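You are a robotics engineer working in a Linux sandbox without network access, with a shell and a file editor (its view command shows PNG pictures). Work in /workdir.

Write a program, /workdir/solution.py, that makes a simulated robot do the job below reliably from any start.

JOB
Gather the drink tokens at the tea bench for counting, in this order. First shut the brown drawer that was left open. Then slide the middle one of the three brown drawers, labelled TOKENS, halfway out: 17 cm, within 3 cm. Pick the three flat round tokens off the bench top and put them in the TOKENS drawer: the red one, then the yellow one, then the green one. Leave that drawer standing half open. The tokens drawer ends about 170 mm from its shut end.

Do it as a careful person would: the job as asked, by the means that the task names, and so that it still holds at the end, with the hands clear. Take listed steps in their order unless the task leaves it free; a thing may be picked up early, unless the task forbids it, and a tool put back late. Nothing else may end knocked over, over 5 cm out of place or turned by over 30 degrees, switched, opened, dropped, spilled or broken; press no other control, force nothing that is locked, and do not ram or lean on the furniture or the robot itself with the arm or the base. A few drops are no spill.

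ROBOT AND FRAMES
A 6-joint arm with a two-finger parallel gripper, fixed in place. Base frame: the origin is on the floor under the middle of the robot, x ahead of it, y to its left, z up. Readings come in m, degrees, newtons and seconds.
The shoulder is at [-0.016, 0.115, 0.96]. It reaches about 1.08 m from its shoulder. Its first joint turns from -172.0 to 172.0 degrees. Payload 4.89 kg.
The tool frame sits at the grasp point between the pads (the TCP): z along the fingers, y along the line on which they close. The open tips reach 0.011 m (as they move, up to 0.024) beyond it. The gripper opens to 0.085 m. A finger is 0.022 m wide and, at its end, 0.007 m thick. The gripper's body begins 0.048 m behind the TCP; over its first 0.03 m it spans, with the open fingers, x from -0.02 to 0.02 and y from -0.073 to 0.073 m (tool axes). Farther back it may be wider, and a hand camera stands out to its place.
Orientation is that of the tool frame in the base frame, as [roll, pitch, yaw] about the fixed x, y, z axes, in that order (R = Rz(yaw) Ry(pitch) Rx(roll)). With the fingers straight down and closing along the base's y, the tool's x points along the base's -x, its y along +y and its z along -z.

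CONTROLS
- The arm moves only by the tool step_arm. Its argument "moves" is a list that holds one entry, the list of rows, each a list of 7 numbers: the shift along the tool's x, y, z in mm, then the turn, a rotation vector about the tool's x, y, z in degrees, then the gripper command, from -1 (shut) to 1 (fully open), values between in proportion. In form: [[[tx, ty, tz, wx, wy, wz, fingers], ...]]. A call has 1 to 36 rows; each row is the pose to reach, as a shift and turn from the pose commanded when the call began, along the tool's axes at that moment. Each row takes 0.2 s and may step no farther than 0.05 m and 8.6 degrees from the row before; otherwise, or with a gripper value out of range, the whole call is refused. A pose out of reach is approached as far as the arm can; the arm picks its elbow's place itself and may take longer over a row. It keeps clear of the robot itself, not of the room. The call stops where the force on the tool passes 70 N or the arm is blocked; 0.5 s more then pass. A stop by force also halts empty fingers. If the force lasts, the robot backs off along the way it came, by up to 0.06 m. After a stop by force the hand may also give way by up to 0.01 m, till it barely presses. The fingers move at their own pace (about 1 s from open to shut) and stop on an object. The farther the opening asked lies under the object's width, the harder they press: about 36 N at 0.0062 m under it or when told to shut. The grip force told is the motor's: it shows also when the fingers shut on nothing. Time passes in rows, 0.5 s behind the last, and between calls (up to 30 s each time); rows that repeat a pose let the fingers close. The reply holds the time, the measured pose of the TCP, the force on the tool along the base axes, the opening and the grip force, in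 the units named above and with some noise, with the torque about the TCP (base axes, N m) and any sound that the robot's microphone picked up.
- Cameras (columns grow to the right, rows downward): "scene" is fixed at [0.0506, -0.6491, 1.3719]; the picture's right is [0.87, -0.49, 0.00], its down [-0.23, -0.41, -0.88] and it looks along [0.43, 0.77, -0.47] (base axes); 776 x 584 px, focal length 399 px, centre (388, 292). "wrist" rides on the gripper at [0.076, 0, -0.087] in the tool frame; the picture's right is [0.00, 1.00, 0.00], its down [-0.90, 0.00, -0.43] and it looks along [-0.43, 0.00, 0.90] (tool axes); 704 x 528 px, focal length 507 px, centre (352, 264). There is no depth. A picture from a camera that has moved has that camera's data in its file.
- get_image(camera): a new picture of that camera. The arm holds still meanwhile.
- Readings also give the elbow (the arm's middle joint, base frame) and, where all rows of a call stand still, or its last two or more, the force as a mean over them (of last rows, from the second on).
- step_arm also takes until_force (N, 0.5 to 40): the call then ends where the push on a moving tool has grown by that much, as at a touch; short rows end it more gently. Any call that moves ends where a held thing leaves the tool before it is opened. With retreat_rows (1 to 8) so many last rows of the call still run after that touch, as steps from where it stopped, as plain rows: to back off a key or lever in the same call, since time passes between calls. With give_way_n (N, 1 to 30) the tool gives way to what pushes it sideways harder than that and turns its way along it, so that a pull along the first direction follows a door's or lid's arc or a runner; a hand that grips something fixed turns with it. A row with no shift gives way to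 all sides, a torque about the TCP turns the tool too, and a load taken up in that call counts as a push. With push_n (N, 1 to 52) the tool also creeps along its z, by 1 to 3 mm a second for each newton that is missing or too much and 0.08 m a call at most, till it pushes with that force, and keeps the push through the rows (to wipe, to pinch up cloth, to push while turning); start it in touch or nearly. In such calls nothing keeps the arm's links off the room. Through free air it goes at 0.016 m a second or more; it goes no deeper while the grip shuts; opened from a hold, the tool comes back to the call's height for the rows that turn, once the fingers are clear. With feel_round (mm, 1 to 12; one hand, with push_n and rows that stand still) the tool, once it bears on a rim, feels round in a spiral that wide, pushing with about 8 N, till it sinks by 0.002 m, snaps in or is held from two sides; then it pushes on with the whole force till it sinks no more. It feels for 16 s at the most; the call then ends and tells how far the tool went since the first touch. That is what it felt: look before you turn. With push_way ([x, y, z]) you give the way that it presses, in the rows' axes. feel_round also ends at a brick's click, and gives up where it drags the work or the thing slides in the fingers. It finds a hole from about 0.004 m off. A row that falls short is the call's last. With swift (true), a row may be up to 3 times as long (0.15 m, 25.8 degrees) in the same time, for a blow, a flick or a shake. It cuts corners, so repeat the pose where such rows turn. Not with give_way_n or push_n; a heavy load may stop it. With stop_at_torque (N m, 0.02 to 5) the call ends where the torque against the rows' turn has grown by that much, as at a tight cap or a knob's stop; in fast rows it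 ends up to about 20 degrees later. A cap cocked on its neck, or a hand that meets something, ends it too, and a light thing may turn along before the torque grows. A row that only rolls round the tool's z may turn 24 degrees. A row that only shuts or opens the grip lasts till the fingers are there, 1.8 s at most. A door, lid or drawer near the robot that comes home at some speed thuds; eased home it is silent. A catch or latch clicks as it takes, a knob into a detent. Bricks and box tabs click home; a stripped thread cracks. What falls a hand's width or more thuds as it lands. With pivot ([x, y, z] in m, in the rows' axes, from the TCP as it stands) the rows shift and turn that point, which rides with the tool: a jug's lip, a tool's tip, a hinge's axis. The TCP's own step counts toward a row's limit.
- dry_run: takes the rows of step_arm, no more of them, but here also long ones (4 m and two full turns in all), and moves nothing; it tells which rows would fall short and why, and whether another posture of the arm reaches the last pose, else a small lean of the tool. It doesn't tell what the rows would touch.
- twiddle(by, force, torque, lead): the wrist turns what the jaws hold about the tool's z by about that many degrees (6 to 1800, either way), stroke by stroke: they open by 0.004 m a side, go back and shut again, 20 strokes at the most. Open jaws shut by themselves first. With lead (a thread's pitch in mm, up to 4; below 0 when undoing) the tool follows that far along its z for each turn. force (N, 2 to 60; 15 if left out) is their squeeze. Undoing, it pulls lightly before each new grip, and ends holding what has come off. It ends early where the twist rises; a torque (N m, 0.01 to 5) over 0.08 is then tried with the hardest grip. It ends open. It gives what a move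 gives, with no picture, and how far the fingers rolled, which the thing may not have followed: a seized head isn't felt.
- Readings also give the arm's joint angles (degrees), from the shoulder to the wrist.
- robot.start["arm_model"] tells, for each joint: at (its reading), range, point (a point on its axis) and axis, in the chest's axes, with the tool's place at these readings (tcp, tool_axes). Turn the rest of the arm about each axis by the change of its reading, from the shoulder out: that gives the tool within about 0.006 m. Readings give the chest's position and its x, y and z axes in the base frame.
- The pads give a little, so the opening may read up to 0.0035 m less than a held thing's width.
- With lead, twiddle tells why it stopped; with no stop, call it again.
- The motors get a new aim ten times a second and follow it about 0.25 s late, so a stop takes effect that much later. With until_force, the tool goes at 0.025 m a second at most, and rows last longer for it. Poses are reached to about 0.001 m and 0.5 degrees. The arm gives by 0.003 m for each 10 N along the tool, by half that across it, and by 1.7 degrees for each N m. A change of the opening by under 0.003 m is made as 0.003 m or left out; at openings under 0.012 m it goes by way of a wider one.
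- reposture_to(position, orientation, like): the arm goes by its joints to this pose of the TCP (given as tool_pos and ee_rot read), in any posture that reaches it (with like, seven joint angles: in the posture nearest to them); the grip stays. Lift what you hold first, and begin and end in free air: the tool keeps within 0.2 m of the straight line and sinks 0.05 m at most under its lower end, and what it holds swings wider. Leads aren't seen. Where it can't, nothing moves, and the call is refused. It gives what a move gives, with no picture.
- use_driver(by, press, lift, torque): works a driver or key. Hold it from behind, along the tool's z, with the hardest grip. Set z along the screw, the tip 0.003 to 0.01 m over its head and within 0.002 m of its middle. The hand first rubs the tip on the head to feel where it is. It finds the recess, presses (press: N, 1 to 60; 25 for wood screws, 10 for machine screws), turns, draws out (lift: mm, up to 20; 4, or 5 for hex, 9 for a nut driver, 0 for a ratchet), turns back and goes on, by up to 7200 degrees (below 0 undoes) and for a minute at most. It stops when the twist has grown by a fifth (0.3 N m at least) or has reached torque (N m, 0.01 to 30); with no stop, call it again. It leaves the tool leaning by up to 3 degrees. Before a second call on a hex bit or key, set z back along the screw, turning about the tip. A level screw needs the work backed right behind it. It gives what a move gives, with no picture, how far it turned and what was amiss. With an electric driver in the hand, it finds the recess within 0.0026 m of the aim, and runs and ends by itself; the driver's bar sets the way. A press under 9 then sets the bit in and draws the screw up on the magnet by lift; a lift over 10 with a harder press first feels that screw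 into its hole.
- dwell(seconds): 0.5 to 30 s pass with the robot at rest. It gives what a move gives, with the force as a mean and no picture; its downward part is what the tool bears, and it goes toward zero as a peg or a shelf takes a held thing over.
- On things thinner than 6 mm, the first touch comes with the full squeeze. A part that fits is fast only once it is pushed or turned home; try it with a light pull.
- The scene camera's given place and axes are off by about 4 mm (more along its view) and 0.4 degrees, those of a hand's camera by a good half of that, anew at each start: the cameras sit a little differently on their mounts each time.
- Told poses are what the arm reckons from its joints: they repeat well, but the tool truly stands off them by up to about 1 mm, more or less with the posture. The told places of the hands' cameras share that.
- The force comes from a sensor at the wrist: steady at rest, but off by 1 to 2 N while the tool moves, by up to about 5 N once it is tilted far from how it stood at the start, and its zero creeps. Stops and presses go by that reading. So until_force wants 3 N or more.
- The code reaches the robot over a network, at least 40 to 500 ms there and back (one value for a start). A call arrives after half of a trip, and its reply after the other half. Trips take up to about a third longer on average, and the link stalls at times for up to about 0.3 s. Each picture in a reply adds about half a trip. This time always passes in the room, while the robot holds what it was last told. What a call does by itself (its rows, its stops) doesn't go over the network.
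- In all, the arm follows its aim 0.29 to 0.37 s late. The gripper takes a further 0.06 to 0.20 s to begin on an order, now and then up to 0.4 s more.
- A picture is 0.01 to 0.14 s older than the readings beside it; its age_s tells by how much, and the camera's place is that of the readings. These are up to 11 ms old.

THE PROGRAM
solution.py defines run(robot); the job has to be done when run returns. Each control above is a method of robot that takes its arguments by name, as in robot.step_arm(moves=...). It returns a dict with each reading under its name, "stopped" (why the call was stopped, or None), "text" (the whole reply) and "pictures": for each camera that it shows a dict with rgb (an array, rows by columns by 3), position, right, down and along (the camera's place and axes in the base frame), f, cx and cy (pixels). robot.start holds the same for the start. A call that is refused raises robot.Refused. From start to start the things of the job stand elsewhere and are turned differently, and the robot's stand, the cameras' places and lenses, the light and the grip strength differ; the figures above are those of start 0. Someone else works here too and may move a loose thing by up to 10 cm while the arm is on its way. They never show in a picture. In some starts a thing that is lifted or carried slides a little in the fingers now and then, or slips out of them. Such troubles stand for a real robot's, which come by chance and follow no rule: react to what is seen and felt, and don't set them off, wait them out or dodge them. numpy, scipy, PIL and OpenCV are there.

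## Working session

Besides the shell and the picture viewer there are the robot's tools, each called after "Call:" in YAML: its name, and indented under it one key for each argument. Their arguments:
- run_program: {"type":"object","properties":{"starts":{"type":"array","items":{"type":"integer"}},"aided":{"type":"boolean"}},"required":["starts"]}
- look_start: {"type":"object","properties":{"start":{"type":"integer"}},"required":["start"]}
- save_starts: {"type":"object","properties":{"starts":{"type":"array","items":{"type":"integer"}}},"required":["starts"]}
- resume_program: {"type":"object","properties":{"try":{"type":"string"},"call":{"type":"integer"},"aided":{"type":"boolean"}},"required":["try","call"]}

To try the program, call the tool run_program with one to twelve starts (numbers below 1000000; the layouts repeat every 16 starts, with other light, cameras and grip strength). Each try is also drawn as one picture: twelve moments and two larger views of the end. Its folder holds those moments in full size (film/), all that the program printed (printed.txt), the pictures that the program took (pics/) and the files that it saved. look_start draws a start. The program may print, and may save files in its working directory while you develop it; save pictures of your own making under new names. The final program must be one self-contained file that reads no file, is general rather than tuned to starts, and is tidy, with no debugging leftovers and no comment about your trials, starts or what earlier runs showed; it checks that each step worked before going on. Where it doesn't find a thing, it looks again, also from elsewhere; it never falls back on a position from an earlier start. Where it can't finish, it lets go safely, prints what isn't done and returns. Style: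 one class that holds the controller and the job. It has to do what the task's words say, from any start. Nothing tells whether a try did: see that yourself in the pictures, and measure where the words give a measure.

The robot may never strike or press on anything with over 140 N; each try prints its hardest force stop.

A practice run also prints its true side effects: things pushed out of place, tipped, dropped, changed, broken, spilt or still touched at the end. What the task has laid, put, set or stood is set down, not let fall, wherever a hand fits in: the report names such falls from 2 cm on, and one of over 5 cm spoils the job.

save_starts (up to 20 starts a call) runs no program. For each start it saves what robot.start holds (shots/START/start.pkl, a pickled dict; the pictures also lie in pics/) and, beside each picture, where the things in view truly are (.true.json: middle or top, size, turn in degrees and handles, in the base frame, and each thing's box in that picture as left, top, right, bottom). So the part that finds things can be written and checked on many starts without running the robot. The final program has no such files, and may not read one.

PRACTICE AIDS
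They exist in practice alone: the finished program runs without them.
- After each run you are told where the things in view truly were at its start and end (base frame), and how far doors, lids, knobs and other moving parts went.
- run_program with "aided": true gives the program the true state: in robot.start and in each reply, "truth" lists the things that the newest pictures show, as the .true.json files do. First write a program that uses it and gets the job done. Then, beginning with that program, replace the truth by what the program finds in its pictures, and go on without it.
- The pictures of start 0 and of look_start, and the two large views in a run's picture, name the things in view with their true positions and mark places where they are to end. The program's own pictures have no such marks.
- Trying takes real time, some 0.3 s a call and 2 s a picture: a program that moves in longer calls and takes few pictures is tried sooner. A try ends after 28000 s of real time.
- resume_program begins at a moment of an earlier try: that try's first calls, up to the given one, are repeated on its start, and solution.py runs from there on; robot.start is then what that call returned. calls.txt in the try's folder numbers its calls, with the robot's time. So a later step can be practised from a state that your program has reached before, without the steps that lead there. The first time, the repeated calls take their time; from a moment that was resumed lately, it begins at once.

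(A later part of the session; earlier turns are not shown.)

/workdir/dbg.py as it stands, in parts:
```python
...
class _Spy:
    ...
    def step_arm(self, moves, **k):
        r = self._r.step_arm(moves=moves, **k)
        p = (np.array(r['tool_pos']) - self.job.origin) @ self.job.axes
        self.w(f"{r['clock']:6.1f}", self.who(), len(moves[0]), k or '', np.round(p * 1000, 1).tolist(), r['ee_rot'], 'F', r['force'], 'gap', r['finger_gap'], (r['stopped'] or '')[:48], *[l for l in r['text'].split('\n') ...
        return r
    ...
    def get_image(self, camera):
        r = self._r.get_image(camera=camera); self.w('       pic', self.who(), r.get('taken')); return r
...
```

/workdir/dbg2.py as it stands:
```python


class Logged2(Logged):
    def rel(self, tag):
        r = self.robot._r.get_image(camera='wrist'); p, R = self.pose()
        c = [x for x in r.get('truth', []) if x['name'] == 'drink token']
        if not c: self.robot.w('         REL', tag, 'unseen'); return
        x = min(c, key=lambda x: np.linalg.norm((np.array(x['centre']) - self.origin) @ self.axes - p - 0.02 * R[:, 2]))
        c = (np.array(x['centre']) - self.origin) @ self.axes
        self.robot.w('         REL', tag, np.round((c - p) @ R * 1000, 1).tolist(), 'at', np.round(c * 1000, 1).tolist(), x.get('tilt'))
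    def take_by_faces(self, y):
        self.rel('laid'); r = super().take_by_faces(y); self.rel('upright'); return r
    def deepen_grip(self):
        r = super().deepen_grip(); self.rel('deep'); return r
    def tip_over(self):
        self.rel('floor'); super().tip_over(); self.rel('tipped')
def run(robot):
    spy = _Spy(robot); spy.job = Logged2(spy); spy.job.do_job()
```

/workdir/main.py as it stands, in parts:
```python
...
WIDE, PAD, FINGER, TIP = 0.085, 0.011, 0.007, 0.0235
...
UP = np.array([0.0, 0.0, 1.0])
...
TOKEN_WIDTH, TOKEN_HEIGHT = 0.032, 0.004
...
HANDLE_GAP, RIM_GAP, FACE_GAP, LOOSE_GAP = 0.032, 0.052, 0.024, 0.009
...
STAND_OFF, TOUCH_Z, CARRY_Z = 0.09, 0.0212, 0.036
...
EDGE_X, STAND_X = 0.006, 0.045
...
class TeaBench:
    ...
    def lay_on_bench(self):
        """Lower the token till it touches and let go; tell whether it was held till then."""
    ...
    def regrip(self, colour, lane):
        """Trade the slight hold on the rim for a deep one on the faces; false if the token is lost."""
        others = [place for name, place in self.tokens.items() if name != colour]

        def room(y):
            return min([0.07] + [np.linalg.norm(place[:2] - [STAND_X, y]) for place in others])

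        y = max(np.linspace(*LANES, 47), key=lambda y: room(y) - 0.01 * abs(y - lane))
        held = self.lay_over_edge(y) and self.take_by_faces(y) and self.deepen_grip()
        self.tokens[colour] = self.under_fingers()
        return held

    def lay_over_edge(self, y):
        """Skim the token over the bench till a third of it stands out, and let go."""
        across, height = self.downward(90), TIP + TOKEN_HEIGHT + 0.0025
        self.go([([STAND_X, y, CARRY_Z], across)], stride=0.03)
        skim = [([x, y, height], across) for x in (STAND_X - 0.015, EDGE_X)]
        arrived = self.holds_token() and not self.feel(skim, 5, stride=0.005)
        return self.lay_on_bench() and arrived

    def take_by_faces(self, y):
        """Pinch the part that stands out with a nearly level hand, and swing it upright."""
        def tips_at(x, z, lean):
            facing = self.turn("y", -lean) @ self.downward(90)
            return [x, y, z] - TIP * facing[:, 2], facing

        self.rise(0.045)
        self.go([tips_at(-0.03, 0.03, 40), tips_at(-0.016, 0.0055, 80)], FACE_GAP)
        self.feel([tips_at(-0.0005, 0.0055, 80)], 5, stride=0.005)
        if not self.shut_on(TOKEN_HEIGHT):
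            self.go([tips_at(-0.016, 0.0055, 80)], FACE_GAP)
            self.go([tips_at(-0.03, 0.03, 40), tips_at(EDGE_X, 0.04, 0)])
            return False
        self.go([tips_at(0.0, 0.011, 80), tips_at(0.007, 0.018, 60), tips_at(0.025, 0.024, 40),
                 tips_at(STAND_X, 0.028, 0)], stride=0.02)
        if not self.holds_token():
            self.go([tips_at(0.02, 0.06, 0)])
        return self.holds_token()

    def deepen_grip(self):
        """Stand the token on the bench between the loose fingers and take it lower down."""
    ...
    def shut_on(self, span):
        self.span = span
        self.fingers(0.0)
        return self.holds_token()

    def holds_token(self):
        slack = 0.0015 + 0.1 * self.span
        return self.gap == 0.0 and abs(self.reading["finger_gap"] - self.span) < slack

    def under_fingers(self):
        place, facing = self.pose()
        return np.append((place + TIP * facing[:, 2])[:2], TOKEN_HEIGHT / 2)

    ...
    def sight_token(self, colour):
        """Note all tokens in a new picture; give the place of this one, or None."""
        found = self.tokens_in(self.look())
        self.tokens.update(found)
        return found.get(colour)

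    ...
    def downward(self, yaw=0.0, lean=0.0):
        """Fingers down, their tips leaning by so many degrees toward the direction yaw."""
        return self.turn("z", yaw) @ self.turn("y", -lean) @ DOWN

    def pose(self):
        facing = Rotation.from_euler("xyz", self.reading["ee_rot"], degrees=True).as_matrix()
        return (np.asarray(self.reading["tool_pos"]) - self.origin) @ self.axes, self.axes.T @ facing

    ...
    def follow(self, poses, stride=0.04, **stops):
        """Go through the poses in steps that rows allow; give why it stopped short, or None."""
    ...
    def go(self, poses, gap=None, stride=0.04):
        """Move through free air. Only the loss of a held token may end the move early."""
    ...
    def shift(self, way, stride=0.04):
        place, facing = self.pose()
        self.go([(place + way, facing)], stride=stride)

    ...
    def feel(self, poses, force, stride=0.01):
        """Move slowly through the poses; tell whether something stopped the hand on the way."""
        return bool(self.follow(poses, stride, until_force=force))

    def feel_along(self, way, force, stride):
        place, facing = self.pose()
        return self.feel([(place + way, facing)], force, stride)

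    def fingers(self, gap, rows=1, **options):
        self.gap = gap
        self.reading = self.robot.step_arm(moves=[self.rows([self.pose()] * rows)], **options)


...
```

```bash
cd /workdir && cp main.py main_025.py && python3 - <<'E'
s = open('main.py').read()
a = s.index('        held = self.lay_over_edge(y) and')
b = s.index('        def tips_at(x, z, lean):')
new = '''        self.go([([STAND_X, y, CARRY_Z], self.downward(90))], stride=0.03)
        held = (self.lay_on_bench() and self.push_over_edge(colour)
                and self.take_by_faces() and self.deepen_grip())
        self.tokens[colour] = self.under_fingers()
        return held

    def push_over_edge(self, colour):
        """Push the token between the open fingers along till a third of it stands out."""
        token = self.sight_token(colour)
        if token is None or np.linalg.norm(token - self.under_fingers()) > 0.008:
            return False
        touched = self.feel_along(-0.012 * UP, 4, stride=0.002)
        (x, _, height), facing = self.pose()
        if not touched or height > TOUCH_Z + TOKEN_HEIGHT / 2:
            return False
        self.go([([x, token[1], height + 0.0015], facing)])
        end = EDGE_X + (TOKEN_WIDTH - self.reading["finger_gap"]) / 2
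        blocked = self.feel([([end, token[1], height + 0.0015], facing)], 5, stride=0.004)
        self.shift(np.array([0.005, 0, 0]))
        return not blocked

    def take_by_faces(self):
        """Pinch the part that stands out with a nearly level hand, and swing it upright."""
        y = self.pose()[0][1]

'''
s = s[:a] + new + s[b:]
open('main.py', 'w').write(s)
E
sed -i 's/def take_by_faces(self, y):/def take_by_faces(self):/; s/super().take_by_faces(y)/super().take_by_faces()/' dbg2.py
diff main_025.py main.py | head -70; cat main.py dbg.py dbg2.py > solution.py; python3 -c "import ast;ast.parse(open('/workdir/solution.py').read())"
```

```text
372c372,374
<         held = self.lay_over_edge(y) and self.take_by_faces(y) and self.deepen_grip()
---
>         self.go([([STAND_X, y, CARRY_Z], self.downward(90))], stride=0.03)
>         held = (self.lay_on_bench() and self.push_over_edge(colour)
>                 and self.take_by_faces() and self.deepen_grip())
376,382c378,391
<     def lay_over_edge(self, y):
<         """Skim the token over the bench till a third of it stands out, and let go."""
<         across, height = self.downward(90), TIP + TOKEN_HEIGHT + 0.0025
<         self.go([([STAND_X, y, CARRY_Z], across)], stride=0.03)
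<         skim = [([x, y, height], across) for x in (STAND_X - 0.015, EDGE_X)]
<         arrived = self.holds_token() and not self.feel(skim, 5, stride=0.005)
<         return self.lay_on_bench() and arrived
---
>     def push_over_edge(self, colour):
>         """Push the token between the open fingers along till a third of it stands out."""
>         token = self.sight_token(colour)
>         if token is None or np.linalg.norm(token - self.under_fingers()) > 0.008:
>             return False
>         touched = self.feel_along(-0.012 * UP, 4, stride=0.002)
>         (x, _, height), facing = self.pose()
>         if not touched or height > TOUCH_Z + TOKEN_HEIGHT / 2:
>             return False
>         self.go([([x, token[1], height + 0.0015], facing)])
>         end = EDGE_X + (TOKEN_WIDTH - self.reading["finger_gap"]) / 2
>         blocked = self.feel([([end, token[1], height + 0.0015], facing)], 5, stride=0.004)
>         self.shift(np.array([0.005, 0, 0]))
>         return not blocked
384c393
<     def take_by_faces(self, y):
---
>     def take_by_faces(self):
385a395,396
>         y = self.pose()[0][1]
> 
```

Call:
run_program:
  starts: [78,87,77]
  aided: true

```text
start 78: the program ran to its end; ended at 342 s after 185 calls; force stops 0; side effects: none; picture: runs/040_start78/film.png
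truly, at the start (base frame, m): spoons drawer middle [0.778, 0.271, 0.764], slid to 0.15 (shut 0.0, open 0.336); tokens drawer middle [0.928, -0.18, 0.764], slid to 0.0 (shut 0.0, open 0.336); drink token middle [0.835, 0.063, 0.922], turned 6.0 degrees; drink token middle [0.81, -0.123, 0.922], turned -64.0 degrees; drink token middle [0.786, -0.323, 0.922], turned 33.0 degrees
truly, at the end (base frame, m): spoons drawer middle [0.928, 0.271, 0.764], slid to -0.0 (shut 0.0, open 0.336); tokens drawer middle [0.741, -0.18, 0.764], slid to 0.187 (shut 0.0, open 0.336); drink token middle [0.651, -0.087, 0.727], turned 73.0 degrees; inside of the tokens drawer top [0.786, -0.18, 0.725], turned 0.0 degrees; drink token middle [0.653, -0.253, 0.727], turned -3.0 degrees; drink token middle [0.65, -0.151, 0.727], turned 126.0 degrees; drink token middle [0.685, -0.171, 0.727], turned 1.0 degrees; drink token middle [0.684, -0.21, 0.727], turned -102.0 degrees; drink token middle [0.73, -0.171, 0.727], turned -106.0 degrees; drink token middle [0.73, -0.213, 0.727], turned 139.0 degrees; drink token middle [0.686, -0.102, 0.727], turned -178.0 degrees; drink token middle [0.684, -0.277, 0.727], turned -54.0 degrees; drink token middle [0.728, -0.1, 0.727], turned 146.0 degrees; drink token middle [0.77, -0.166, 0.727], turned -119.0 degrees; drink token middle [0.77, -0.211, 0.727], turned 174.0 degrees; drink token middle [0.727, -0.277, 0.727], turned -104.0 degrees
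truly, parts that move: spoons drawer slides from 0 (shut) to 336 (open) mm: 150 at the start, -0 to 150 on the way, -0 at the end; tokens drawer slides from 0 (shut) to 336 (open) mm: 0 at the start, 0 to 187.1 on the way, 187 at the end; coffee cupboard door turns from 0 (shut) to 110 (open) degrees: 0 at the start, 0 to 0 on the way, 0 at the end; tea cupboard door turns from 0 (shut) to 110 (open) degrees: 0 at the start, 0 to 0 on the way, 0 at the end; matches drawer slides from 0 (shut) to 336 (open) mm: 0 at the start, 0 to 0 on the way, 0 at the end
Done. The TOKENS drawer stands 187 mm open.

start 87: the program ran to its end; ended at 330 s after 214 calls; force stops 0; side effects: none; picture: runs/040_start87/film.png
truly, at the start (base frame, m): spoons drawer middle [0.678, 0.271, 0.764], slid to 0.15 (shut 0.0, open 0.336); tokens drawer middle [0.828, -0.18, 0.764], slid to 0.0 (shut 0.0, open 0.336); drink token middle [0.694, 0.004, 0.922], turned 50.0 degrees; drink token middle [0.758, -0.128, 0.922], turned 40.0 degrees; drink token middle [0.707, -0.303, 0.922], turned 86.0 degrees
truly, at the end (base frame, m): spoons drawer middle [0.828, 0.271, 0.764], slid to 0.0 (shut 0.0, open 0.336); tokens drawer middle [0.641, -0.18, 0.764], slid to 0.1868 (shut 0.0, open 0.336); drink token middle [0.553, -0.084, 0.727], turned 105.0 degrees; inside of the tokens drawer top [0.687, -0.18, 0.725], turned 0.0 degrees; drink token middle [0.552, -0.143, 0.727], turned 108.0 degrees; drink token middle [0.553, -0.253, 0.727], turned -129.0 degrees; drink token middle [0.585, -0.171, 0.727], turned 1.0 degrees; drink token middle [0.584, -0.21, 0.727], turned -102.0 degrees; drink token middle [0.63, -0.171, 0.727], turned -106.0 degrees; drink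 token middle [0.63, -0.213, 0.727], turned 139.0 degrees; drink token middle [0.588, -0.104, 0.727], turned -178.0 degrees; drink token middle [0.584, -0.277, 0.727], turned -54.0 degrees; drink token middle [0.628, -0.1, 0.727], turned 146.0 degrees; drink token middle [0.67, -0.166, 0.727], turned -119.0 degrees; drink token middle [0.67, -0.211, 0.727], turned 174.0 degrees; drink token middle [0.627, -0.277, 0.727], turned -104.0 degrees
truly, parts that move: spoons drawer slides from 0 (shut) to 336 (open) mm: 150 at the start, -0 to 150 on the way, 0 at the end; tokens drawer slides from 0 (shut) to 336 (open) mm: 0 at the start, 0 to 187 on the way, 186.8 at the end; coffee cupboard door turns from 0 (shut) to 110 (open) degrees: 0 at the start, 0 to 0 on the way, 0 at the end; tea cupboard door turns from 0 (shut) to 110 (open) degrees: 0 at the start, 0 to 0 on the way, 0 at the end; matches drawer slides from 0 (shut) to 336 (open) mm: 0 at the start, 0 to 0 on the way, 0 at the end
The green token was lost from the fingers; looking for it again.
The green token was lost from the fingers; looking for it again.
Done. The TOKENS drawer stands 187 mm open.

start 77: the program ran to its end; ended at 286 s after 184 calls; force stops 0; side effects: none; picture: runs/040_start77/film.png
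truly, at the start (base frame, m): spoons drawer middle [0.728, 0.271, 0.764], slid to 0.15 (shut 0.0, open 0.336); tokens drawer middle [0.878, -0.18, 0.764], slid to 0.0 (shut 0.0, open 0.336); drink token middle [0.817, 0.085, 0.922], turned 138.0 degrees; drink token middle [0.718, -0.126, 0.922], turned 140.0 degrees; drink token middle [0.79, -0.306, 0.922], turned 169.0 degrees
truly, at the end (base frame, m): spoons drawer middle [0.878, 0.271, 0.764], slid to 0.0 (shut 0.0, open 0.336); tokens drawer middle [0.69, -0.18, 0.764], slid to 0.1882 (shut 0.0, open 0.336); drink token middle [0.602, -0.148, 0.727], turned -148.0 degrees; inside of the tokens drawer top [0.735, -0.18, 0.725], turned 0.0 degrees; drink token middle [0.607, -0.08, 0.727], turned -148.0 degrees; drink token middle [0.606, -0.249, 0.727], turned -109.0 degrees; drink token middle [0.634, -0.171, 0.727], turned 1.0 degrees; drink token middle [0.632, -0.21, 0.727], turned -102.0 degrees; drink token middle [0.679, -0.171, 0.727], turned -106.0 degrees; drink token middle [0.678, -0.213, 0.727], turned 139.0 degrees; drink token middle [0.637, -0.104, 0.727], turned -178.0 degrees; drink token middle [0.633, -0.277, 0.727], turned -54.0 degrees; drink token middle [0.676, -0.1, 0.727], turned 146.0 degrees; drink token middle [0.718, -0.166, 0.727], turned -119.0 degrees; drink token middle [0.719, -0.211, 0.727], turned 174.0 degrees; drink token middle [0.675, -0.277, 0.727], turned -104.0 degrees
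truly, parts that move: spoons drawer slides from 0 (shut) to 336 (open) mm: 150 at the start, -0 to 150 on the way, 0 at the end; tokens drawer slides from 0 (shut) to 336 (open) mm: 0 at the start, 0 to 188.6 on the way, 188.2 at the end; coffee cupboard door turns from 0 (shut) to 110 (open) degrees: 0 at the start, 0 to 0 on the way, 0 at the end; tea cupboard door turns from 0 (shut) to 110 (open) degrees: 0 at the start, 0 to 0 on the way, 0 at the end; matches drawer slides from 0 (shut) to 336 (open) mm: 0 at the start, 0 to 0 on the way, 0 at the end
Done. The TOKENS drawer stands 188 mm open.
```

```bash
cd /workdir && cp main_025.py solution.py; for d in $(ls -d runs/040_*); do echo $d; grep -h "REL laid\|REL upright\|REL deep" $d/log.txt; done; grep -h -A12 "lay_on_bench<regrip" runs/040_start77/log.txt | sed -n 1,16p | cut -c1-210
```

```text
runs/040_start77
         REL laid [-1.8, -5.9, 20.4] at [6.7, -21.4, 3.0] 0
         REL upright [-1.8, -0.7, 31.3] at [45.7, -21.4, 20.0] 86
         REL deep [-1.6, 0.4, 10.8] at [44.7, -21.4, 17.0] 90
         REL laid [-2.6, -5.9, 20.5] at [6.9, 95.6, 3.2] 0
         REL upright [-3.1, -0.3, 31.5] at [45.9, 95.6, 20.2] 87
         REL deep [-3.9, -0.4, 10.1] at [45.9, 96.6, 17.2] 90
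         REL laid [-2.2, -5.4, 20.3] at [6.7, -73.4, 2.9] 0
         REL upright [-2.1, -0.4, 30.7] at [45.7, -73.4, 20.9] 88
         REL deep [-2.5, -0.3, 10.5] at [45.7, -73.4, 16.9] 90
runs/040_start78
         REL laid [3.7, -4.4, 19.9] at [5.3, -8.0, 2.5] 0
         REL upright [3.9, 0.0, 31.1] at [45.3, -8.1, 20.5] 89
         REL deep [3.7, 0.4, 10.9] at [45.3, -8.1, 16.5] 90
         REL laid [2.5, -5.3, 20.7] at [6.1, -72.0, 2.5] 0
         REL upright [1.4, 0.6, 33.2] at [45.1, -71.1, 18.5] 90
         REL deep [0.2, 0.8, 10.6] at [45.1, -70.1, 16.5] 90
         REL laid [4.0, -4.8, 20.8] at [5.5, 33.0, 2.5] 0
         REL upright [4.1, 0.2, 30.6] at [44.5, 33.9, 20.5] 89
         REL deep [4.7, 0.7, 11.1] at [44.5, 32.9, 16.5] 90
runs/040_start87
         REL laid [0.4, -5.8, 20.5] at [6.6, 96.5, 2.5] 0
         REL upright [0.4, -0.3, 31.7] at [45.6, 96.5, 19.5] 89
         REL deep [0.7, 0.4, 11.4] at [44.6, 96.5, 16.5] 90
         REL laid [0.6, -7.8, 21.1] at [8.6, 35.5, 2.5] 0
         REL upright [0.2, -1.1, 32.8] at [46.6, 36.5, 18.5] 86
         REL deep [-0.3, -0.2, 10.7] at [45.6, 36.5, 16.5] 90
         REL laid [1.4, -5.0, 20.1] at [6.5, -74.5, 2.3] 0
         REL upright [1.5, -0.3, 31.0] at [45.5, -74.5, 20.3] 89
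         REL deep [1.3, -0.2, 11.4] at [45.5, -74.5, 16.3] 90
  90.3 lay_on_bench<regrip<stow 17 {'until_force': 4} [45.4, -20.3, 24.3] [179.9, -0.3, -90.1] F [-0.3, -0.4, 0.5] gap 0.0311 stopped in row 8: the force on the tool changed 
  91.2 lay_on_bench<regrip<stow 1  [45.4, -20.3, 25.3] [179.9, -0.3, -90.1] F [-0.4, -0.1, 0.1] gap 0.0311 
  92.6 fingers<lay_on_bench<regrip 1  [45.4, -20.4, 25.3] [-179.8, 0.1, -90.1] F [-0.3, -0.2, 0.2] gap 0.0522 
       pic sight_token<sight_token<push_over_edge 
         token red [45.2, -22.9] [0.7355, -0.2025, 0.921]
  94.7 push_over_edge<regrip<stow 7 {'until_force': 4} [45.6, -20.2, 21.4] [-179.9, 0.1, -90.1] F [-0.3, -0.3, 0.7] gap 0.0522 stopped in row 6: the force on the tool changed 
  95.6 push_over_edge<regrip<stow 1  [45.5, -22.6, 22.3] [-179.8, 0.2, -90.1] F [-0.5, -0.3, -0.1] gap 0.0522 
  99.0 push_over_edge<regrip<stow 13 {'until_force': 5} [-3.7, -23.5, 23.5] [-179.8, 0.1, -90.1] F [0.2, -0.4, 0.2] gap 0.0522 
  99.9 push_over_edge<regrip<stow 1  [0.8, -23.2, 23.4] [179.9, -0.2, -89.7] F [-0.5, -0.2, -0.4] gap 0.0522 
         REL laid [-1.8, -5.9, 20.4] at [6.7, -21.4, 3.0] 0
 101.0 rise<take_by_faces<take_by_faces 1  [0.7, -23.4, 44.8] [-180.0, -0.2, -89.8] F [-0.3, 0.0, -0.5] gap 0.0522 
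 104.2 take_by_faces<take_by_faces<regrip 12  [-39.2, -22.9, 10.9] [-100.2, -0.2, -90.2] F [-2.2, -1.5, 3.5] gap 0.0241 
 105.8 take_by_faces<take_by_faces<regrip 4 {'until_force': 5} [-23.5, -23.5, 8.3] [-99.9, 0.3, -89.7] F [-2.4, -0.9, 2.9] gap 0.0241 
 107.3 fingers<shut_on<take_by_faces 1  [-23.5, -23.5, 8.6] [-99.8, 0.3, -89.7] F [-2.3, -0.8, 3.7] gap 0.0046 
 110.7 take_by_faces<take_by_faces<regrip 13  [45.1, -23.1, 51.3] [179.8, -0.1, -90.0] F [-0.8, -0.5, -0.2] gap 0.0046 
--
```

```bash
cd /workdir && for d in $(ls -d runs/040_*); do echo $d; grep -h "^ *[0-9.]* push_over_edge\|REL laid" $d/log.txt | python3 -c "
import sys,re
o=[]
for l in sys.stdin:
    if 'REL' in l: print(' '.join(o), '->', l.split(' at ')[1].strip()); o=[]
    else: o.append(re.findall(r'\[[^\]]*\]', l)[0]+'F'+re.findall(r'\[[^\]]*\]', l)[2].split(',')[2].strip(' ]'))
"; done; grep -n -B3 -A3 "held thing left" runs/040_start87/log.txt | cut -c1-170
```

```text
runs/040_start77
[45.6, -20.2, 21.4]F0.7 [45.5, -22.6, 22.3]F-0.1 [-3.7, -23.5, 23.5]F0.2 [0.8, -23.2, 23.4]F-0.4 -> [6.7, -21.4, 3.0] 0
[44.9, 94.8, 21.4]F1.3 [44.3, 94.0, 22.3]F0.3 [-3.6, 93.4, 23.8]F0.1 [1.0, 93.0, 23.7]F-0.5 -> [6.9, 95.6, 3.2] 0
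[45.3, -74.8, 21.1]F1.3 [44.6, -75.7, 22.2]F0.4 [-3.6, -76.0, 23.5]F-0.2 [1.3, -75.7, 23.2]F-0.1 -> [6.7, -73.4, 2.9] 0
runs/040_start78
[45.2, -4.9, 21.1]F0.6 [45.7, -3.6, 22.1]F-0.2 [-4.8, -3.6, 23.1]F0.1 [0.9, -4.4, 22.4]F-0.1 -> [5.3, -8.0, 2.5] 0
[44.5, -70.2, 21.0]F1.7 [44.5, -70.2, 22.1]F0.9 [-4.0, -69.3, 23.2]F0.2 [0.8, -69.6, 23.2]F-0.3 -> [6.1, -72.0, 2.5] 0
[45.1, 34.9, 21.2]F1.8 [45.6, 36.3, 22.0]F0.7 [-4.3, 37.0, 23.5]F0.0 [0.7, 37.1, 23.3]F-0.1 -> [5.5, 33.0, 2.5] 0
runs/040_start87
[45.0, 95.2, 21.4]F0.8 [44.9, 97.5, 22.9]F-0.4 [-3.7, 96.2, 22.8]F-0.2 [0.9, 96.8, 23.0]F-0.6 -> [6.6, 96.5, 2.5] 0
[44.7, 34.9, 21.5]F0.2 [45.0, 35.8, 22.3]F-0.2 [-3.5, 36.3, 23.8]F1.9 [0.8, 36.1, 23.6]F-0.1 -> [8.6, 35.5, 2.5] 0
[45.0, -75.2, 21.3]F0.4 [44.4, -73.5, 22.8]F-0.1 [-3.9, -73.7, 22.2]F-1.0 [1.5, -73.1, 22.4]F-0.5 -> [6.5, -74.5, 2.3] 0
156- 228.4 pinch<pick<stow 1  [121.3, -149.3, 22.0] [179.9, 0.2, 156.5] F [-0.1, 0.0, -0.5] gap 0.0524 
157- 229.8 fingers<shut_on<pinch 1  [121.4, -149.8, 23.8] [180.0, 0.0, 156.5] F [-0.4, 0.8, 2.7] gap 0.0316 
158- 231.2 pinch<pick<stow 3  [121.2, -150.0, 34.5] [180.0, 0.0, 156.5] F [0.0, 0.4, -0.9] gap 0.0316 
159: 232.8 regrip<stow 17  [100.6, -129.6, 35.2] [-180.0, 0.1, -172.5] F [0.2, 0.4, -0.4] gap 0.0 stopped in row 5: the held thing left the tool; 
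160- 234.6 fingers<lay_on_bench<regrip 1  [100.7, -129.6, 35.0] [-180.0, 0.1, -172.4] F [0.2, 0.1, -0.7] gap 0.0519 
161- 235.5 rise<find_token<pick 1  [100.6, -129.6, 60.7] [-180.0, 0.1, -172.4] F [0.3, 0.0, -1.0] gap 0.0519 
162- 237.5 find_token<pick<stow 5  [54.2, -110.1, 120.8] [-179.9, -0.1, 157.5] F [-0.2, 0.2, -0.8] gap 0.0848 
--
172- 244.6 pinch<pick<stow 1  [116.8, -145.6, 22.4] [180.0, 0.1, 157.0] F [-0.2, 0.1, 0.2] gap 0.0519 
173- 246.0 fingers<shut_on<pinch 1  [116.9, -145.6, 24.1] [180.0, 0.2, 157.0] F [-0.1, 0.1, 2.6] gap 0.0312 
174- 247.4 pinch<pick<stow 3  [116.9, -145.6, 34.3] [180.0, 0.2, 157.0] F [0.2, 0.5, -1.0] gap 0.0312 
175: 250.6 regrip<stow 17  [64.9, -93.5, 35.7] [179.9, 0.2, -120.8] F [0.2, 0.0, -0.6] gap 0.0 stopped in row 13: the held thing left the tool;
176- 252.5 fingers<lay_on_bench<regrip 1  [65.0, -93.4, 35.8] [179.9, 0.2, -120.8] F [0.4, 0.0, -0.4] gap 0.0524 
177- 253.5 rise<find_token<pick 1  [64.9, -93.4, 59.9] [180.0, 0.2, -120.8] F [0.2, 0.5, -0.9] gap 0.0524 
178- 256.8 find_token<pick<stow 12  [18.6, -75.6, 120.7] [-180.0, 0.1, 158.8] F [0.5, 0.2, -0.9] gap 0.0853 
```

```bash
cd /workdir && python3 - <<'E'
s = open('main.py').read()
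old = s[s.index('        self.go([([x, token[1], height + 0.0015], facing)])'):s.index('        self.shift(np.array([0.005, 0, 0]))')]
new = '''        end = EDGE_X + (TOKEN_WIDTH - self.reading["finger_gap"]) / 2
        push = [([x, token[1], height + 0.0008], facing) for x in (start, end)]
        blocked = self.feel(push, 6, stride=0.004)
'''
s = s.replace(old, new).replace("        (x, _, height), facing = self.pose()\n        if not touched or height > TOUCH_Z", "        (start, _, height), facing = self.pose()\n        if not touched or height > TOUCH_Z")
open('main.py', 'w').write(s)
E
sed -n '/def regrip/,/def deepen_grip/p' main.py; cat main.py dbg.py dbg2.py > solution.py
```

```text
    def regrip(self, colour, lane):
        """Trade the slight hold on the rim for a deep one on the faces; false if the token is lost."""
        others = [place for name, place in self.tokens.items() if name != colour]

        def room(y):
            return min([0.07] + [np.linalg.norm(place[:2] - [STAND_X, y]) for place in others])

        y = max(np.linspace(*LANES, 47), key=lambda y: room(y) - 0.01 * abs(y - lane))
        self.go([([STAND_X, y, CARRY_Z], self.downward(90))], stride=0.03)
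        held = (self.lay_on_bench() and self.push_over_edge(colour)
                and self.take_by_faces() and self.deepen_grip())
        self.tokens[colour] = self.under_fingers()
        return held

    def push_over_edge(self, colour):
        """Push the token between the open fingers along till a third of it stands out."""
        token = self.sight_token(colour)
        if token is None or np.linalg.norm(token - self.under_fingers()) > 0.008:
            return False
        touched = self.feel_along(-0.012 * UP, 4, stride=0.002)
        (start, _, height), facing = self.pose()
        if not touched or height > TOUCH_Z + TOKEN_HEIGHT / 2:
            return False
        end = EDGE_X + (TOKEN_WIDTH - self.reading["finger_gap"]) / 2
        push = [([x, token[1], height + 0.0008], facing) for x in (start, end)]
        blocked = self.feel(push, 6, stride=0.004)
        self.shift(np.array([0.005, 0, 0]))
        return not blocked

    def take_by_faces(self):
        """Pinch the part that stands out with a nearly level hand, and swing it upright."""
        y = self.pose()[0][1]

        def tips_at(x, z, lean):
            facing = self.turn("y", -lean) @ self.downward(90)
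            return [x, y, z] - TIP * facing[:, 2], facing

        self.rise(0.045)
        self.go([tips_at(-0.03, 0.03, 40), tips_at(-0.016, 0.0055, 80)], FACE_GAP)
        self.feel([tips_at(-0.0005, 0.0055, 80)], 5, stride=0.005)
        if not self.shut_on(TOKEN_HEIGHT):
            self.go([tips_at(-0.016, 0.0055, 80)], FACE_GAP)
            self.go([tips_at(-0.03, 0.03, 40), tips_at(EDGE_X, 0.04, 0)])
            return False
        self.go([tips_at(0.0, 0.011, 80), tips_at(0.007, 0.018, 60), tips_at(0.025, 0.024, 40),
                 tips_at(STAND_X, 0.028, 0)], stride=0.02)
        if not self.holds_token():
            self.go([tips_at(0.02, 0.06, 0)])
        return self.holds_token()

    def deepen_grip(self):
```

Call:
run_program:
  starts: [87,68,83,84]
  aided: true

```text
start 87: the program ran to its end; ended at 290 s after 178 calls; force stops 1, the hardest at 70 N; side effects: none; picture: runs/041_start87/film.png
truly, at the start (base frame, m): spoons drawer middle [0.678, 0.271, 0.764], slid to 0.15 (shut 0.0, open 0.336); tokens drawer middle [0.828, -0.18, 0.764], slid to 0.0 (shut 0.0, open 0.336); drink token middle [0.694, 0.004, 0.922], turned 50.0 degrees; drink token middle [0.758, -0.128, 0.922], turned 40.0 degrees; drink token middle [0.707, -0.303, 0.922], turned 86.0 degrees
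truly, at the end (base frame, m): spoons drawer middle [0.828, 0.271, 0.764], slid to 0.0 (shut 0.0, open 0.336); tokens drawer middle [0.64, -0.18, 0.764], slid to 0.188 (shut 0.0, open 0.336); drink token middle [0.555, -0.144, 0.727], turned 112.0 degrees; inside of the tokens drawer top [0.685, -0.18, 0.725], turned 0.0 degrees; drink token middle [0.543, -0.093, 0.727], turned 142.0 degrees; drink token middle [0.552, -0.255, 0.727], turned 178.0 degrees; drink token middle [0.584, -0.171, 0.727], turned 1.0 degrees; drink token middle [0.583, -0.21, 0.727], turned -102.0 degrees; drink token middle [0.629, -0.171, 0.727], turned -106.0 degrees; drink token middle [0.629, -0.213, 0.727], turned 139.0 degrees; drink token middle [0.585, -0.102, 0.727], turned -178.0 degrees; drink token middle [0.583, -0.277, 0.727], turned -54.0 degrees; drink token middle [0.627, -0.1, 0.727], turned 146.0 degrees; drink token middle [0.669, -0.166, 0.727], turned -119.0 degrees; drink token middle [0.669, -0.211, 0.727], turned 174.0 degrees; drink token middle [0.626, -0.277, 0.727], turned -104.0 degrees
truly, parts that move: spoons drawer slides from 0 (shut) to 336 (open) mm: 150 at the start, -0 to 150.2 on the way, 0 at the end; tokens drawer slides from 0 (shut) to 336 (open) mm: 0 at the start, 0 to 188.2 on the way, 188 at the end; coffee cupboard door turns from 0 (shut) to 110 (open) degrees: 0 at the start, 0 to 0 on the way, 0 at the end; tea cupboard door turns from 0 (shut) to 110 (open) degrees: 0 at the start, 0 to 0 on the way, 0 at the end; matches drawer slides from 0 (shut) to 336 (open) mm: 0 at the start, 0 to 0 on the way, 0 at the end
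Done. The TOKENS drawer stands 187 mm open.

start 68: the program ran to its end; ended at 287 s after 178 calls; force stops 0; side effects: none; picture: runs/041_start68/film.png
truly, at the start (base frame, m): spoons drawer middle [0.728, 0.221, 0.764], slid to 0.15 (shut 0.0, open 0.336); tokens drawer middle [0.878, -0.23, 0.764], slid to 0.0 (shut 0.0, open 0.336); drink token middle [0.825, -0.034, 0.922], turned -137.0 degrees; drink token middle [0.766, -0.23, 0.922], turned 175.0 degrees; drink token middle [0.801, -0.45, 0.922], turned -104.0 degrees
truly, at the end (base frame, m): spoons drawer middle [0.878, 0.221, 0.764], slid to 0.0 (shut 0.0, open 0.336); tokens drawer middle [0.691, -0.23, 0.764], slid to 0.1868 (shut 0.0, open 0.336); drink token middle [0.603, -0.125, 0.727], turned -78.0 degrees; inside of the tokens drawer top [0.737, -0.23, 0.725], turned 0.0 degrees; drink token middle [0.602, -0.198, 0.727], turned -91.0 degrees; drink token middle [0.603, -0.302, 0.727], turned -21.0 degrees; drink token middle [0.635, -0.221, 0.727], turned 1.0 degrees; drink token middle [0.634, -0.26, 0.727], turned -102.0 degrees; drink token middle [0.68, -0.221, 0.727], turned -106.0 degrees; drink token middle [0.68, -0.263, 0.727], turned 139.0 degrees; drink token middle [0.636, -0.152, 0.727], turned -178.0 degrees; drink token middle [0.634, -0.327, 0.727], turned -54.0 degrees; drink token middle [0.678, -0.15, 0.727], turned 146.0 degrees; drink token middle [0.72, -0.216, 0.727], turned -119.0 degrees; drink token middle [0.72, -0.261, 0.727], turned 174.0 degrees; drink token middle [0.677, -0.327, 0.727], turned -104.0 degrees
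truly, parts that move: spoons drawer slides from 0 (shut) to 336 (open) mm: 150 at the start, -0 to 150 on the way, 0 at the end; tokens drawer slides from 0 (shut) to 336 (open) mm: 0 at the start, 0 to 186.9 on the way, 186.8 at the end; coffee cupboard door turns from 0 (shut) to 110 (open) degrees: 0 at the start, 0 to 0 on the way, 0 at the end; tea cupboard door turns from 0 (shut) to 110 (open) degrees: 0 at the start, 0 to 0 on the way, 0 at the end; matches drawer slides from 0 (shut) to 336 (open) mm: 0 at the start, 0 to 0 on the way, 0 at the end
Done. The TOKENS drawer stands 187 mm open.

start 83: the program ran to its end; ended at 333 s after 178 calls; force stops 0; side effects: none; picture: runs/041_start83/film.png
truly, at the start (base frame, m): spoons drawer middle [0.678, 0.271, 0.764], slid to 0.15 (shut 0.0, open 0.336); tokens drawer middle [0.828, -0.18, 0.764], slid to 0.0 (shut 0.0, open 0.336); drink token middle [0.677, 0.015, 0.922], turned 85.0 degrees; drink token middle [0.684, -0.163, 0.922], turned -175.0 degrees; drink token middle [0.756, -0.295, 0.922], turned -19.0 degrees
truly, at the end (base frame, m): spoons drawer middle [0.828, 0.271, 0.764], slid to 0.0 (shut 0.0, open 0.336); tokens drawer middle [0.641, -0.18, 0.764], slid to 0.1867 (shut 0.0, open 0.336); drink token middle [0.551, -0.085, 0.727], turned 144.0 degrees; inside of the tokens drawer top [0.687, -0.18, 0.725], turned 0.0 degrees; drink token middle [0.552, -0.145, 0.727], turned -104.0 degrees; drink token middle [0.546, -0.253, 0.727], turned 62.0 degrees; drink token middle [0.585, -0.171, 0.727], turned 1.0 degrees; drink token middle [0.584, -0.21, 0.727], turned -102.0 degrees; drink token middle [0.63, -0.171, 0.727], turned -106.0 degrees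; drink token middle [0.63, -0.213, 0.727], turned 139.0 degrees; drink token middle [0.586, -0.102, 0.727], turned -178.0 degrees; drink token middle [0.584, -0.277, 0.727], turned -54.0 degrees; drink token middle [0.628, -0.1, 0.727], turned 146.0 degrees; drink token middle [0.67, -0.166, 0.727], turned -119.0 degrees; drink token middle [0.67, -0.211, 0.727], turned 174.0 degrees; drink token middle [0.627, -0.277, 0.727], turned -104.0 degrees
truly, parts that move: spoons drawer slides from 0 (shut) to 336 (open) mm: 150 at the start, 0 to 150 on the way, 0 at the end; tokens drawer slides from 0 (shut) to 336 (open) mm: 0 at the start, 0 to 186.9 on the way, 186.7 at the end; coffee cupboard door turns from 0 (shut) to 110 (open) degrees: 0 at the start, 0 to 0 on the way, 0 at the end; tea cupboard door turns from 0 (shut) to 110 (open) degrees: 0 at the start, 0 to 0 on the way, 0 at the end; matches drawer slides from 0 (shut) to 336 (open) mm: 0 at the start, 0 to 0 on the way, 0 at the end
Done. The TOKENS drawer stands 187 mm open.

start 84: the program ran to its end; ended at 308 s after 178 calls; force stops 0; side effects: none; picture: runs/041_start84/film.png
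truly, at the start (base frame, m): spoons drawer middle [0.728, 0.221, 0.764], slid to 0.15 (shut 0.0, open 0.336); tokens drawer middle [0.878, -0.23, 0.764], slid to 0.0 (shut 0.0, open 0.336); drink token middle [0.825, -0.034, 0.922], turned -137.0 degrees; drink token middle [0.766, -0.23, 0.922], turned 175.0 degrees
truly, at the end (base frame, m): spoons drawer middle [0.878, 0.221, 0.764], slid to 0.0 (shut 0.0, open 0.336); tokens drawer middle [0.689, -0.23, 0.764], slid to 0.1888 (shut 0.0, open 0.336); drink token middle [0.603, -0.136, 0.727], turned -72.0 degrees; inside of the tokens drawer top [0.735, -0.23, 0.725], turned 0.0 degrees; drink token middle [0.6, -0.202, 0.727], turned -90.0 degrees; drink token middle [0.602, -0.302, 0.727], turned -22.0 degrees; drink token middle [0.633, -0.221, 0.727], turned 1.0 degrees; drink token middle [0.632, -0.26, 0.727], turned -102.0 degrees; drink token middle [0.678, -0.221, 0.727], turned -106.0 degrees; drink token middle [0.678, -0.263, 0.727], turned 139.0 degrees; drink token middle [0.636, -0.154, 0.727], turned -178.0 degrees; drink token middle [0.632, -0.327, 0.727], turned -54.0 degrees; drink token middle [0.676, -0.15, 0.727], turned 146.0 degrees; drink token middle [0.718, -0.216, 0.727], turned -119.0 degrees; drink token middle [0.718, -0.261, 0.727], turned 174.0 degrees; drink token middle [0.675, -0.327, 0.727], turned -104.0 degrees
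truly, parts that move: spoons drawer slides from 0 (shut) to 336 (open) mm: 150 at the start, -0 to 150 on the way, 0 at the end; tokens drawer slides from 0 (shut) to 336 (open) mm: 0 at the start, 0 to 189.1 on the way, 188.8 at the end; coffee cupboard door turns from 0 (shut) to 110 (open) degrees: 0 at the start, 0 to 0 on the way, 0 at the end; tea cupboard door turns from 0 (shut) to 110 (open) degrees: 0 at the start, 0 to 0 on the way, 0 at the end; matches drawer slides from 0 (shut) to 336 (open) mm: 0 at the start, 0 to 0 on the way, 0 at the end
Done. The TOKENS drawer stands 188 mm open.
```

```bash
cd /workdir && cp main_025.py solution.py; for d in $(ls -d runs/041_*); do echo $d; grep -h "^ *[0-9.]* push_over_edge\|REL laid\|REL deep" $d/log.txt | python3 -c "
import sys,re
o=[]
for l in sys.stdin:
    if 'REL laid' in l: print(' '.join(o), '->', l.split(' at ')[1].strip(), end=' '); o=[]
    elif 'REL deep' in l: print(l.split(' at ')[0].strip())
    else: o.append(re.findall(r'\[[^\]]*\]', l)[0]+'F'+re.findall(r'\[[^\]]*\]', l)[2].split(',')[2].strip(' ]'))
"; done
```

```text
runs/041_start68
[45.0, 95.0, 21.4]F0.3 [-4.2, 98.2, 22.2]F0.7 [0.7, 98.3, 22.5]F-0.1 -> [6.8, 97.2, 2.8] 0 REL deep [0.2, -0.4, 10.3]
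[45.5, 34.8, 21.1]F1.0 [-4.5, 36.3, 21.9]F-0.6 [0.1, 36.6, 21.9]F-0.3 -> [5.8, 36.2, 2.5] 0 REL deep [0.0, -0.0, 10.7]
[44.2, -75.2, 20.9]F0.3 [-4.1, -72.3, 21.5]F-0.2 [1.1, -72.2, 22.0]F-0.5 -> [6.7, -73.8, 2.4] 0 REL deep [1.4, -0.6, 11.0]
runs/041_start83
[45.0, 99.8, 21.0]F0.6 [-3.9, 105.0, 21.0]F-0.2 [0.8, 104.3, 21.2]F-0.4 -> [6.8, 99.2, 2.9] 0 REL deep [4.3, 0.1, 10.5]
[45.1, 35.3, 21.2]F0.8 [-4.1, 38.3, 21.6]F0.5 [0.9, 37.8, 21.7]F0.5 -> [5.8, 33.2, 3.1] 0 REL deep [2.3, -0.0, 10.6]
[45.8, -70.5, 21.2]F1.0 [-4.0, -66.3, 22.0]F0.5 [1.1, -65.7, 21.9]F0.2 -> [6.7, -72.8, 3.0] 0 REL deep [7.4, -0.5, 10.8]
runs/041_start84
[44.8, 94.6, 21.3]F0.3 [-4.4, 93.1, 22.1]F-0.1 [1.0, 92.4, 22.4]F-0.5 -> [5.9, 91.7, 2.9] 0 REL deep [0.8, 0.0, 10.1]
[45.3, 29.5, 21.1]F0.4 [-3.8, 27.2, 21.7]F-0.1 [0.9, 27.6, 21.8]F0.0 -> [5.9, 26.7, 2.7] 0 REL deep [0.1, 0.2, 10.8]
[44.8, -75.4, 21.3]F1.1 [-3.5, -75.5, 22.0]F0.1 [1.0, -75.2, 22.6]F0.4 -> [6.8, -76.3, 3.1] 0 REL deep [-0.0, 0.4, 10.0]
runs/041_start87
[45.0, 35.4, 21.4]F0.6 [-3.9, 36.3, 21.8]F-0.5 [1.2, 35.9, 22.1]F-0.6 -> [6.6, 36.5, 2.5] 0 REL deep [-0.5, -0.3, 11.0]
[45.3, 89.8, 21.1]F0.3 [-3.9, 91.6, 22.1]F-0.3 [1.1, 91.4, 21.4]F-0.1 -> [6.6, 91.5, 2.5] 0 REL deep [0.7, -0.2, 11.0]
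[45.1, -74.8, 20.9]F0.3 [-4.7, -73.2, 21.8]F-0.7 [0.6, -73.4, 21.7]F-0.3 -> [6.5, -74.5, 2.3] 0 REL deep [1.6, -0.3, 11.5]
```

```bash
cd /workdir && grep -n -B7 -A3 -i "passed\|70 N\|blocked\|too \(high\|large\)" runs/041_start87/log.txt | cut -c1-200 | head -30; echo; grep -v "in row [0-9]*: the force on the tool changed" runs/041_start87/log.txt | grep "stopped" | cut -c1-220; echo; grep -n "token red\|REL\|pinch\|lay_on" runs/041_start83/log.txt | head -22 | cut -c1-150
```

```text
150-         token green [65.9, -123.7] [0.7064, -0.3032, 0.9215]
151- 226.0 pinch<pick<stow 1  [65.2, -124.0, 21.9] [-179.9, 0.1, 156.4] F [0.0, 0.1, -0.2] gap 0.0524 
152- 227.6 fingers<shut_on<pinch 1  [65.1, -124.1, 24.0] [180.0, 0.2, 156.3] F [-0.4, 1.2, 2.7] gap 0.0316 
153- 229.0 pinch<pick<stow 3  [65.3, -124.3, 34.6] [180.0, 0.2, 156.4] F [-0.2, 0.2, -0.8] gap 0.0316 
154- 233.2 regrip<stow 17  [44.8, -74.8, 36.1] [-179.9, 0.2, -90.2] F [0.4, 0.0, -0.5] gap 0.0312 
155- 235.5 lay_on_bench<regrip<stow 17 {'until_force': 4} [44.8, -74.9, 25.7] [-179.9, 0.2, -90.2] F [0.3, 0.1, 0.3] gap 0.0312 stopped in row 8: the force on the tool changed 
156- 236.5 lay_on_bench<regrip<stow 1  [44.7, -74.9, 26.9] [-179.9, 0.2, -90.2] F [0.1, 0.2, -0.4] gap 0.0312 
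157: 237.4 fingers<lay_on_bench<regrip 1  [44.7, -74.8, 27.4] [-179.8, 0.2, -90.2] F [-0.3, 0.2, -0.5] gap 0.0519 stopped in row 1: the force on the tool passed i
158-       pic sight_token<sight_token<push_over_edge 
159-         token green [43.5, -73.2] [0.6839, -0.2526, 0.9217]
160- 239.8 push_over_edge<regrip<stow 7 {'until_force': 4} [45.1, -74.8, 20.9] [180.0, 0.2, -90.2] F [0.0, 0.0, 0.3] gap 0.0524 stopped in row 7: the force on the tool changed 

 237.4 fingers<lay_on_bench<regrip 1  [44.7, -74.8, 27.4] [-179.8, 0.2, -90.2] F [-0.3, 0.2, -0.5] gap 0.0519 stopped in row 1: the force on the tool passed i

40:         token red [37.4, 199.0] [0.6775, 0.0188, 0.9259]
43:         token red [37.4, 198.9] [0.6775, 0.0187, 0.9259]
46:         token red [37.3, 199.2] [0.6774, 0.0189, 0.9259]
47:  89.6 pinch<pick<stow 1  [37.6, 199.1, 32.7] [179.7, -0.2, -178.7] F [0.0, 0.2, 0.2] gap 0.0524 
48:  92.7 pinch<pick<stow 12 {'until_force': 4} [37.5, 199.2, 16.4] [179.7, -0.2, -178.7] F [0.7, 0.3, 0.4] gap 0.0524 stopped in row 11: the force on
49:       pic sight_token<sight_token<pinch 
50:         token red [37.3, 199.2] [0.6774, 0.0189, 0.9259]
51:  94.7 pinch<pick<stow 1  [37.5, 199.2, 22.2] [179.7, -0.2, -178.7] F [0.1, -0.1, -0.2] gap 0.0524 
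52:  96.5 fingers<shut_on<pinch 1  [37.8, 198.5, 23.7] [179.9, -0.1, -178.7] F [0.0, -0.5, 2.1] gap 0.0313 
53:  98.0 pinch<pick<stow 3  [37.5, 198.6, 34.9] [179.8, -0.1, -178.7] F [0.3, 0.0, -0.4] gap 0.0313 
55: 104.3 lay_on_bench<regrip<stow 17 {'until_force': 4} [44.8, 99.8, 23.8] [-180.0, 0.1, -90.2] F [0.4, -0.1, 0.3] gap 0.0313 stopped in row 9: the f
56: 105.4 lay_on_bench<regrip<stow 1  [44.8, 99.8, 24.9] [-180.0, 0.1, -90.2] F [0.4, -0.3, -0.1] gap 0.0313 
57: 107.0 fingers<lay_on_bench<regrip 1  [44.8, 99.8, 24.9] [-180.0, 0.1, -89.7] F [0.1, -0.1, 0.4] gap 0.0521 
59:         token red [42.8, 104.4] [0.6829, -0.0759, 0.9211]
63:         REL laid [5.2, -6.0, 18.3] at [6.8, 99.2, 2.9] 0
69:         REL upright [4.9, -0.2, 30.0] at [44.8, 100.2, 20.9] 89
74:         REL deep [4.3, 0.1, 10.5] at [44.8, 100.2, 16.9] 90
79:         REL floor [4.4, 0.0, 12.9] at [-78.2, 94.3, -178.1] 97
82:         REL tipped [20.6, -10.6, 44.2] at [-89.2, 95.3, -192.1] 0
97: 172.1 pinch<pick<stow 1  [46.0, 20.8, 32.4] [-179.8, 0.0, 167.0] F [0.4, -0.1, 0.5] gap 0.0524 
98: 174.7 pinch<pick<stow 12 {'until_force': 4} [46.5, 20.1, 21.0] [-179.9, 0.0, 167.0] F [0.1, 0.2, 1.0] gap 0.0524 stopped in row 8: the force on th
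99:       pic sight_token<sight_token<pinch 
```

```bash
cd /workdir && grep -n " 23[3-9]\.[0-9] s" runs/041_start87/calls.txt; cat > solution.py <<'E'
import numpy as np
def run(robot):
    def show(tag, s):
        print(tag, s['text'][:700].replace('\n', ' | '))
    show('start', robot.start)
    s = robot.step_arm(moves=[[[0, 0, 0, 0, 0, 0, 2 * 0.052 / 0.085 - 1]]])
    show('open', s)
    r = robot.get_image(camera='wrist')
    print([(x['centre'], x.get('tilt')) for x in r.get('truth', []) if x['name'] == 'drink token' and x['centre'][2] > 0.9])
E
grep -h "fingers<lay_on_bench" runs/04[01]_*/log.txt | awk '{print $4,$5,$6}' | tr '\n' ' '; echo; grep -h "lay_on_bench<regrip<stow [0-9]* {" runs/04[01]_*/log.txt | sed 's/.*} \(\[[^]]*\]\).*gap \([0-9.]*\).*/\1 \2/' | awk '{printf "%s/%s ", $3, $4}'
```

```text
145:145 233.2 s step_arm
146:146 235.5 s step_arm
147:147 236.5 s step_arm
148:148 237.4 s step_arm
149:149 237.5 s get_image
150:150 239.8 s step_arm
[45.4, -20.4, 25.3] [44.7, 94.9, 25.4] [45.1, -74.6, 25.1] [45.2, -5.1, 25.1] [44.6, -70.3, 25.1] [45.2, 34.7, 25.1] [45.2, 95.0, 25.3] [45.1, 34.6, 25.3] [100.7, -129.6, 35.0] [65.0, -93.4, 35.8] [44.8, -75.5, 25.2] [44.8, 95.1, 25.3] [45.2, 34.9, 25.2] [44.5, -75.5, 25.0] [44.8, 99.8, 24.9] [45.3, 35.4, 25.4] [45.7, -70.1, 25.2] [44.5, 94.8, 25.4] [45.2, 29.5, 25.3] [44.6, -75.1, 25.5] [45.2, 35.6, 25.2] [45.0, 89.8, 25.2] [44.7, -74.8, 27.4] 
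24.3]/0.0311 24.3]/0.0311 24.1]/0.0311 24.2]/0.0316 24.2]/0.0316 23.9]/0.0316 24.2]/0.0316 24.2]/0.0316 24.1]/0.0312 24.2]/0.0313 24.0]/0.0313 24.2]/0.0316 23.8]/0.0313 24.1]/0.0316 24.0]/0.0316 24.2]/0.0313 24.2]/0.0313 24.2]/0.0316 24.1]/0.0316 24.1]/0.0316 25.7]/0.0312 
```

```bash
cd /workdir && grep -n " 8[5-9]\.[0-9] s\| 90\.[0-9] s" runs/040_start77/calls.txt; cat > probe5.py <<'E'

def run(robot):
    job = TeaBench(robot)
    p = np.array(robot.start['tool_pos'])
    job.origin = np.array([p[0] - STAND_X, p[1], 0.92]); job.gap = 0.0
    def where():
        r = robot.get_image(camera='wrist'); t = job.origin + job.pose()[0]
        c = [np.array(x['centre']) for x in r.get('truth', []) if x['name'] == 'drink token' and x['centre'][2] > 0.9]
        return min(c, key=lambda c: np.linalg.norm(c - t)) - job.origin if c else None
    out = {0.0: [], 0.001: [], 0.003: []}
    facing = job.pose()[1]
    try:
        for k in range(54):
            lift = list(out)[k % 3]
            job.follow([([0.08, 0, 0.031], facing)], stride=0.01)
            job.feel_along((TIP - 0.02 - job.pose()[0][2]) * UP, 4, stride=0.002)
            z = job.pose()[0][2]
            if lift: job.follow([(job.pose()[0] + lift * UP, facing)])
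            held = job.holds_token()
            job.fingers(RIM_GAP)
            stop = job.reading['stopped']
            w = where()
            if w is None: print('unseen', k); break
            d = np.linalg.norm((w - job.pose()[0])[:2]) * 1000
            out[lift].append(f"{z * 1000:.1f}:{d:.0f}{'!' if stop and 'passed' in stop else ''}" if held else 'lost')
            job.follow([(job.pose()[0] + 0.008 * UP, facing)])
            job.follow([([w[0], w[1], 0.030], facing)])
            job.feel_along(-0.022 * UP, 4, stride=0.002)
            job.follow([(job.pose()[0] + (0.0024, 0.0027, 0.003)[k // 3 % 3] * UP, facing)]); job.shut_on(TOKEN_WIDTH)
            job.follow([(job.pose()[0] + 0.005 * UP, facing)], stride=0.005)
    finally:
        for v in out: print(v, ' '.join(out[v]))
E
sed '/^def run/,$d' main.py | cat - probe5.py > solution.py
```

```text
58:58 88.0 s step_arm
59:59 90.3 s step_arm
```

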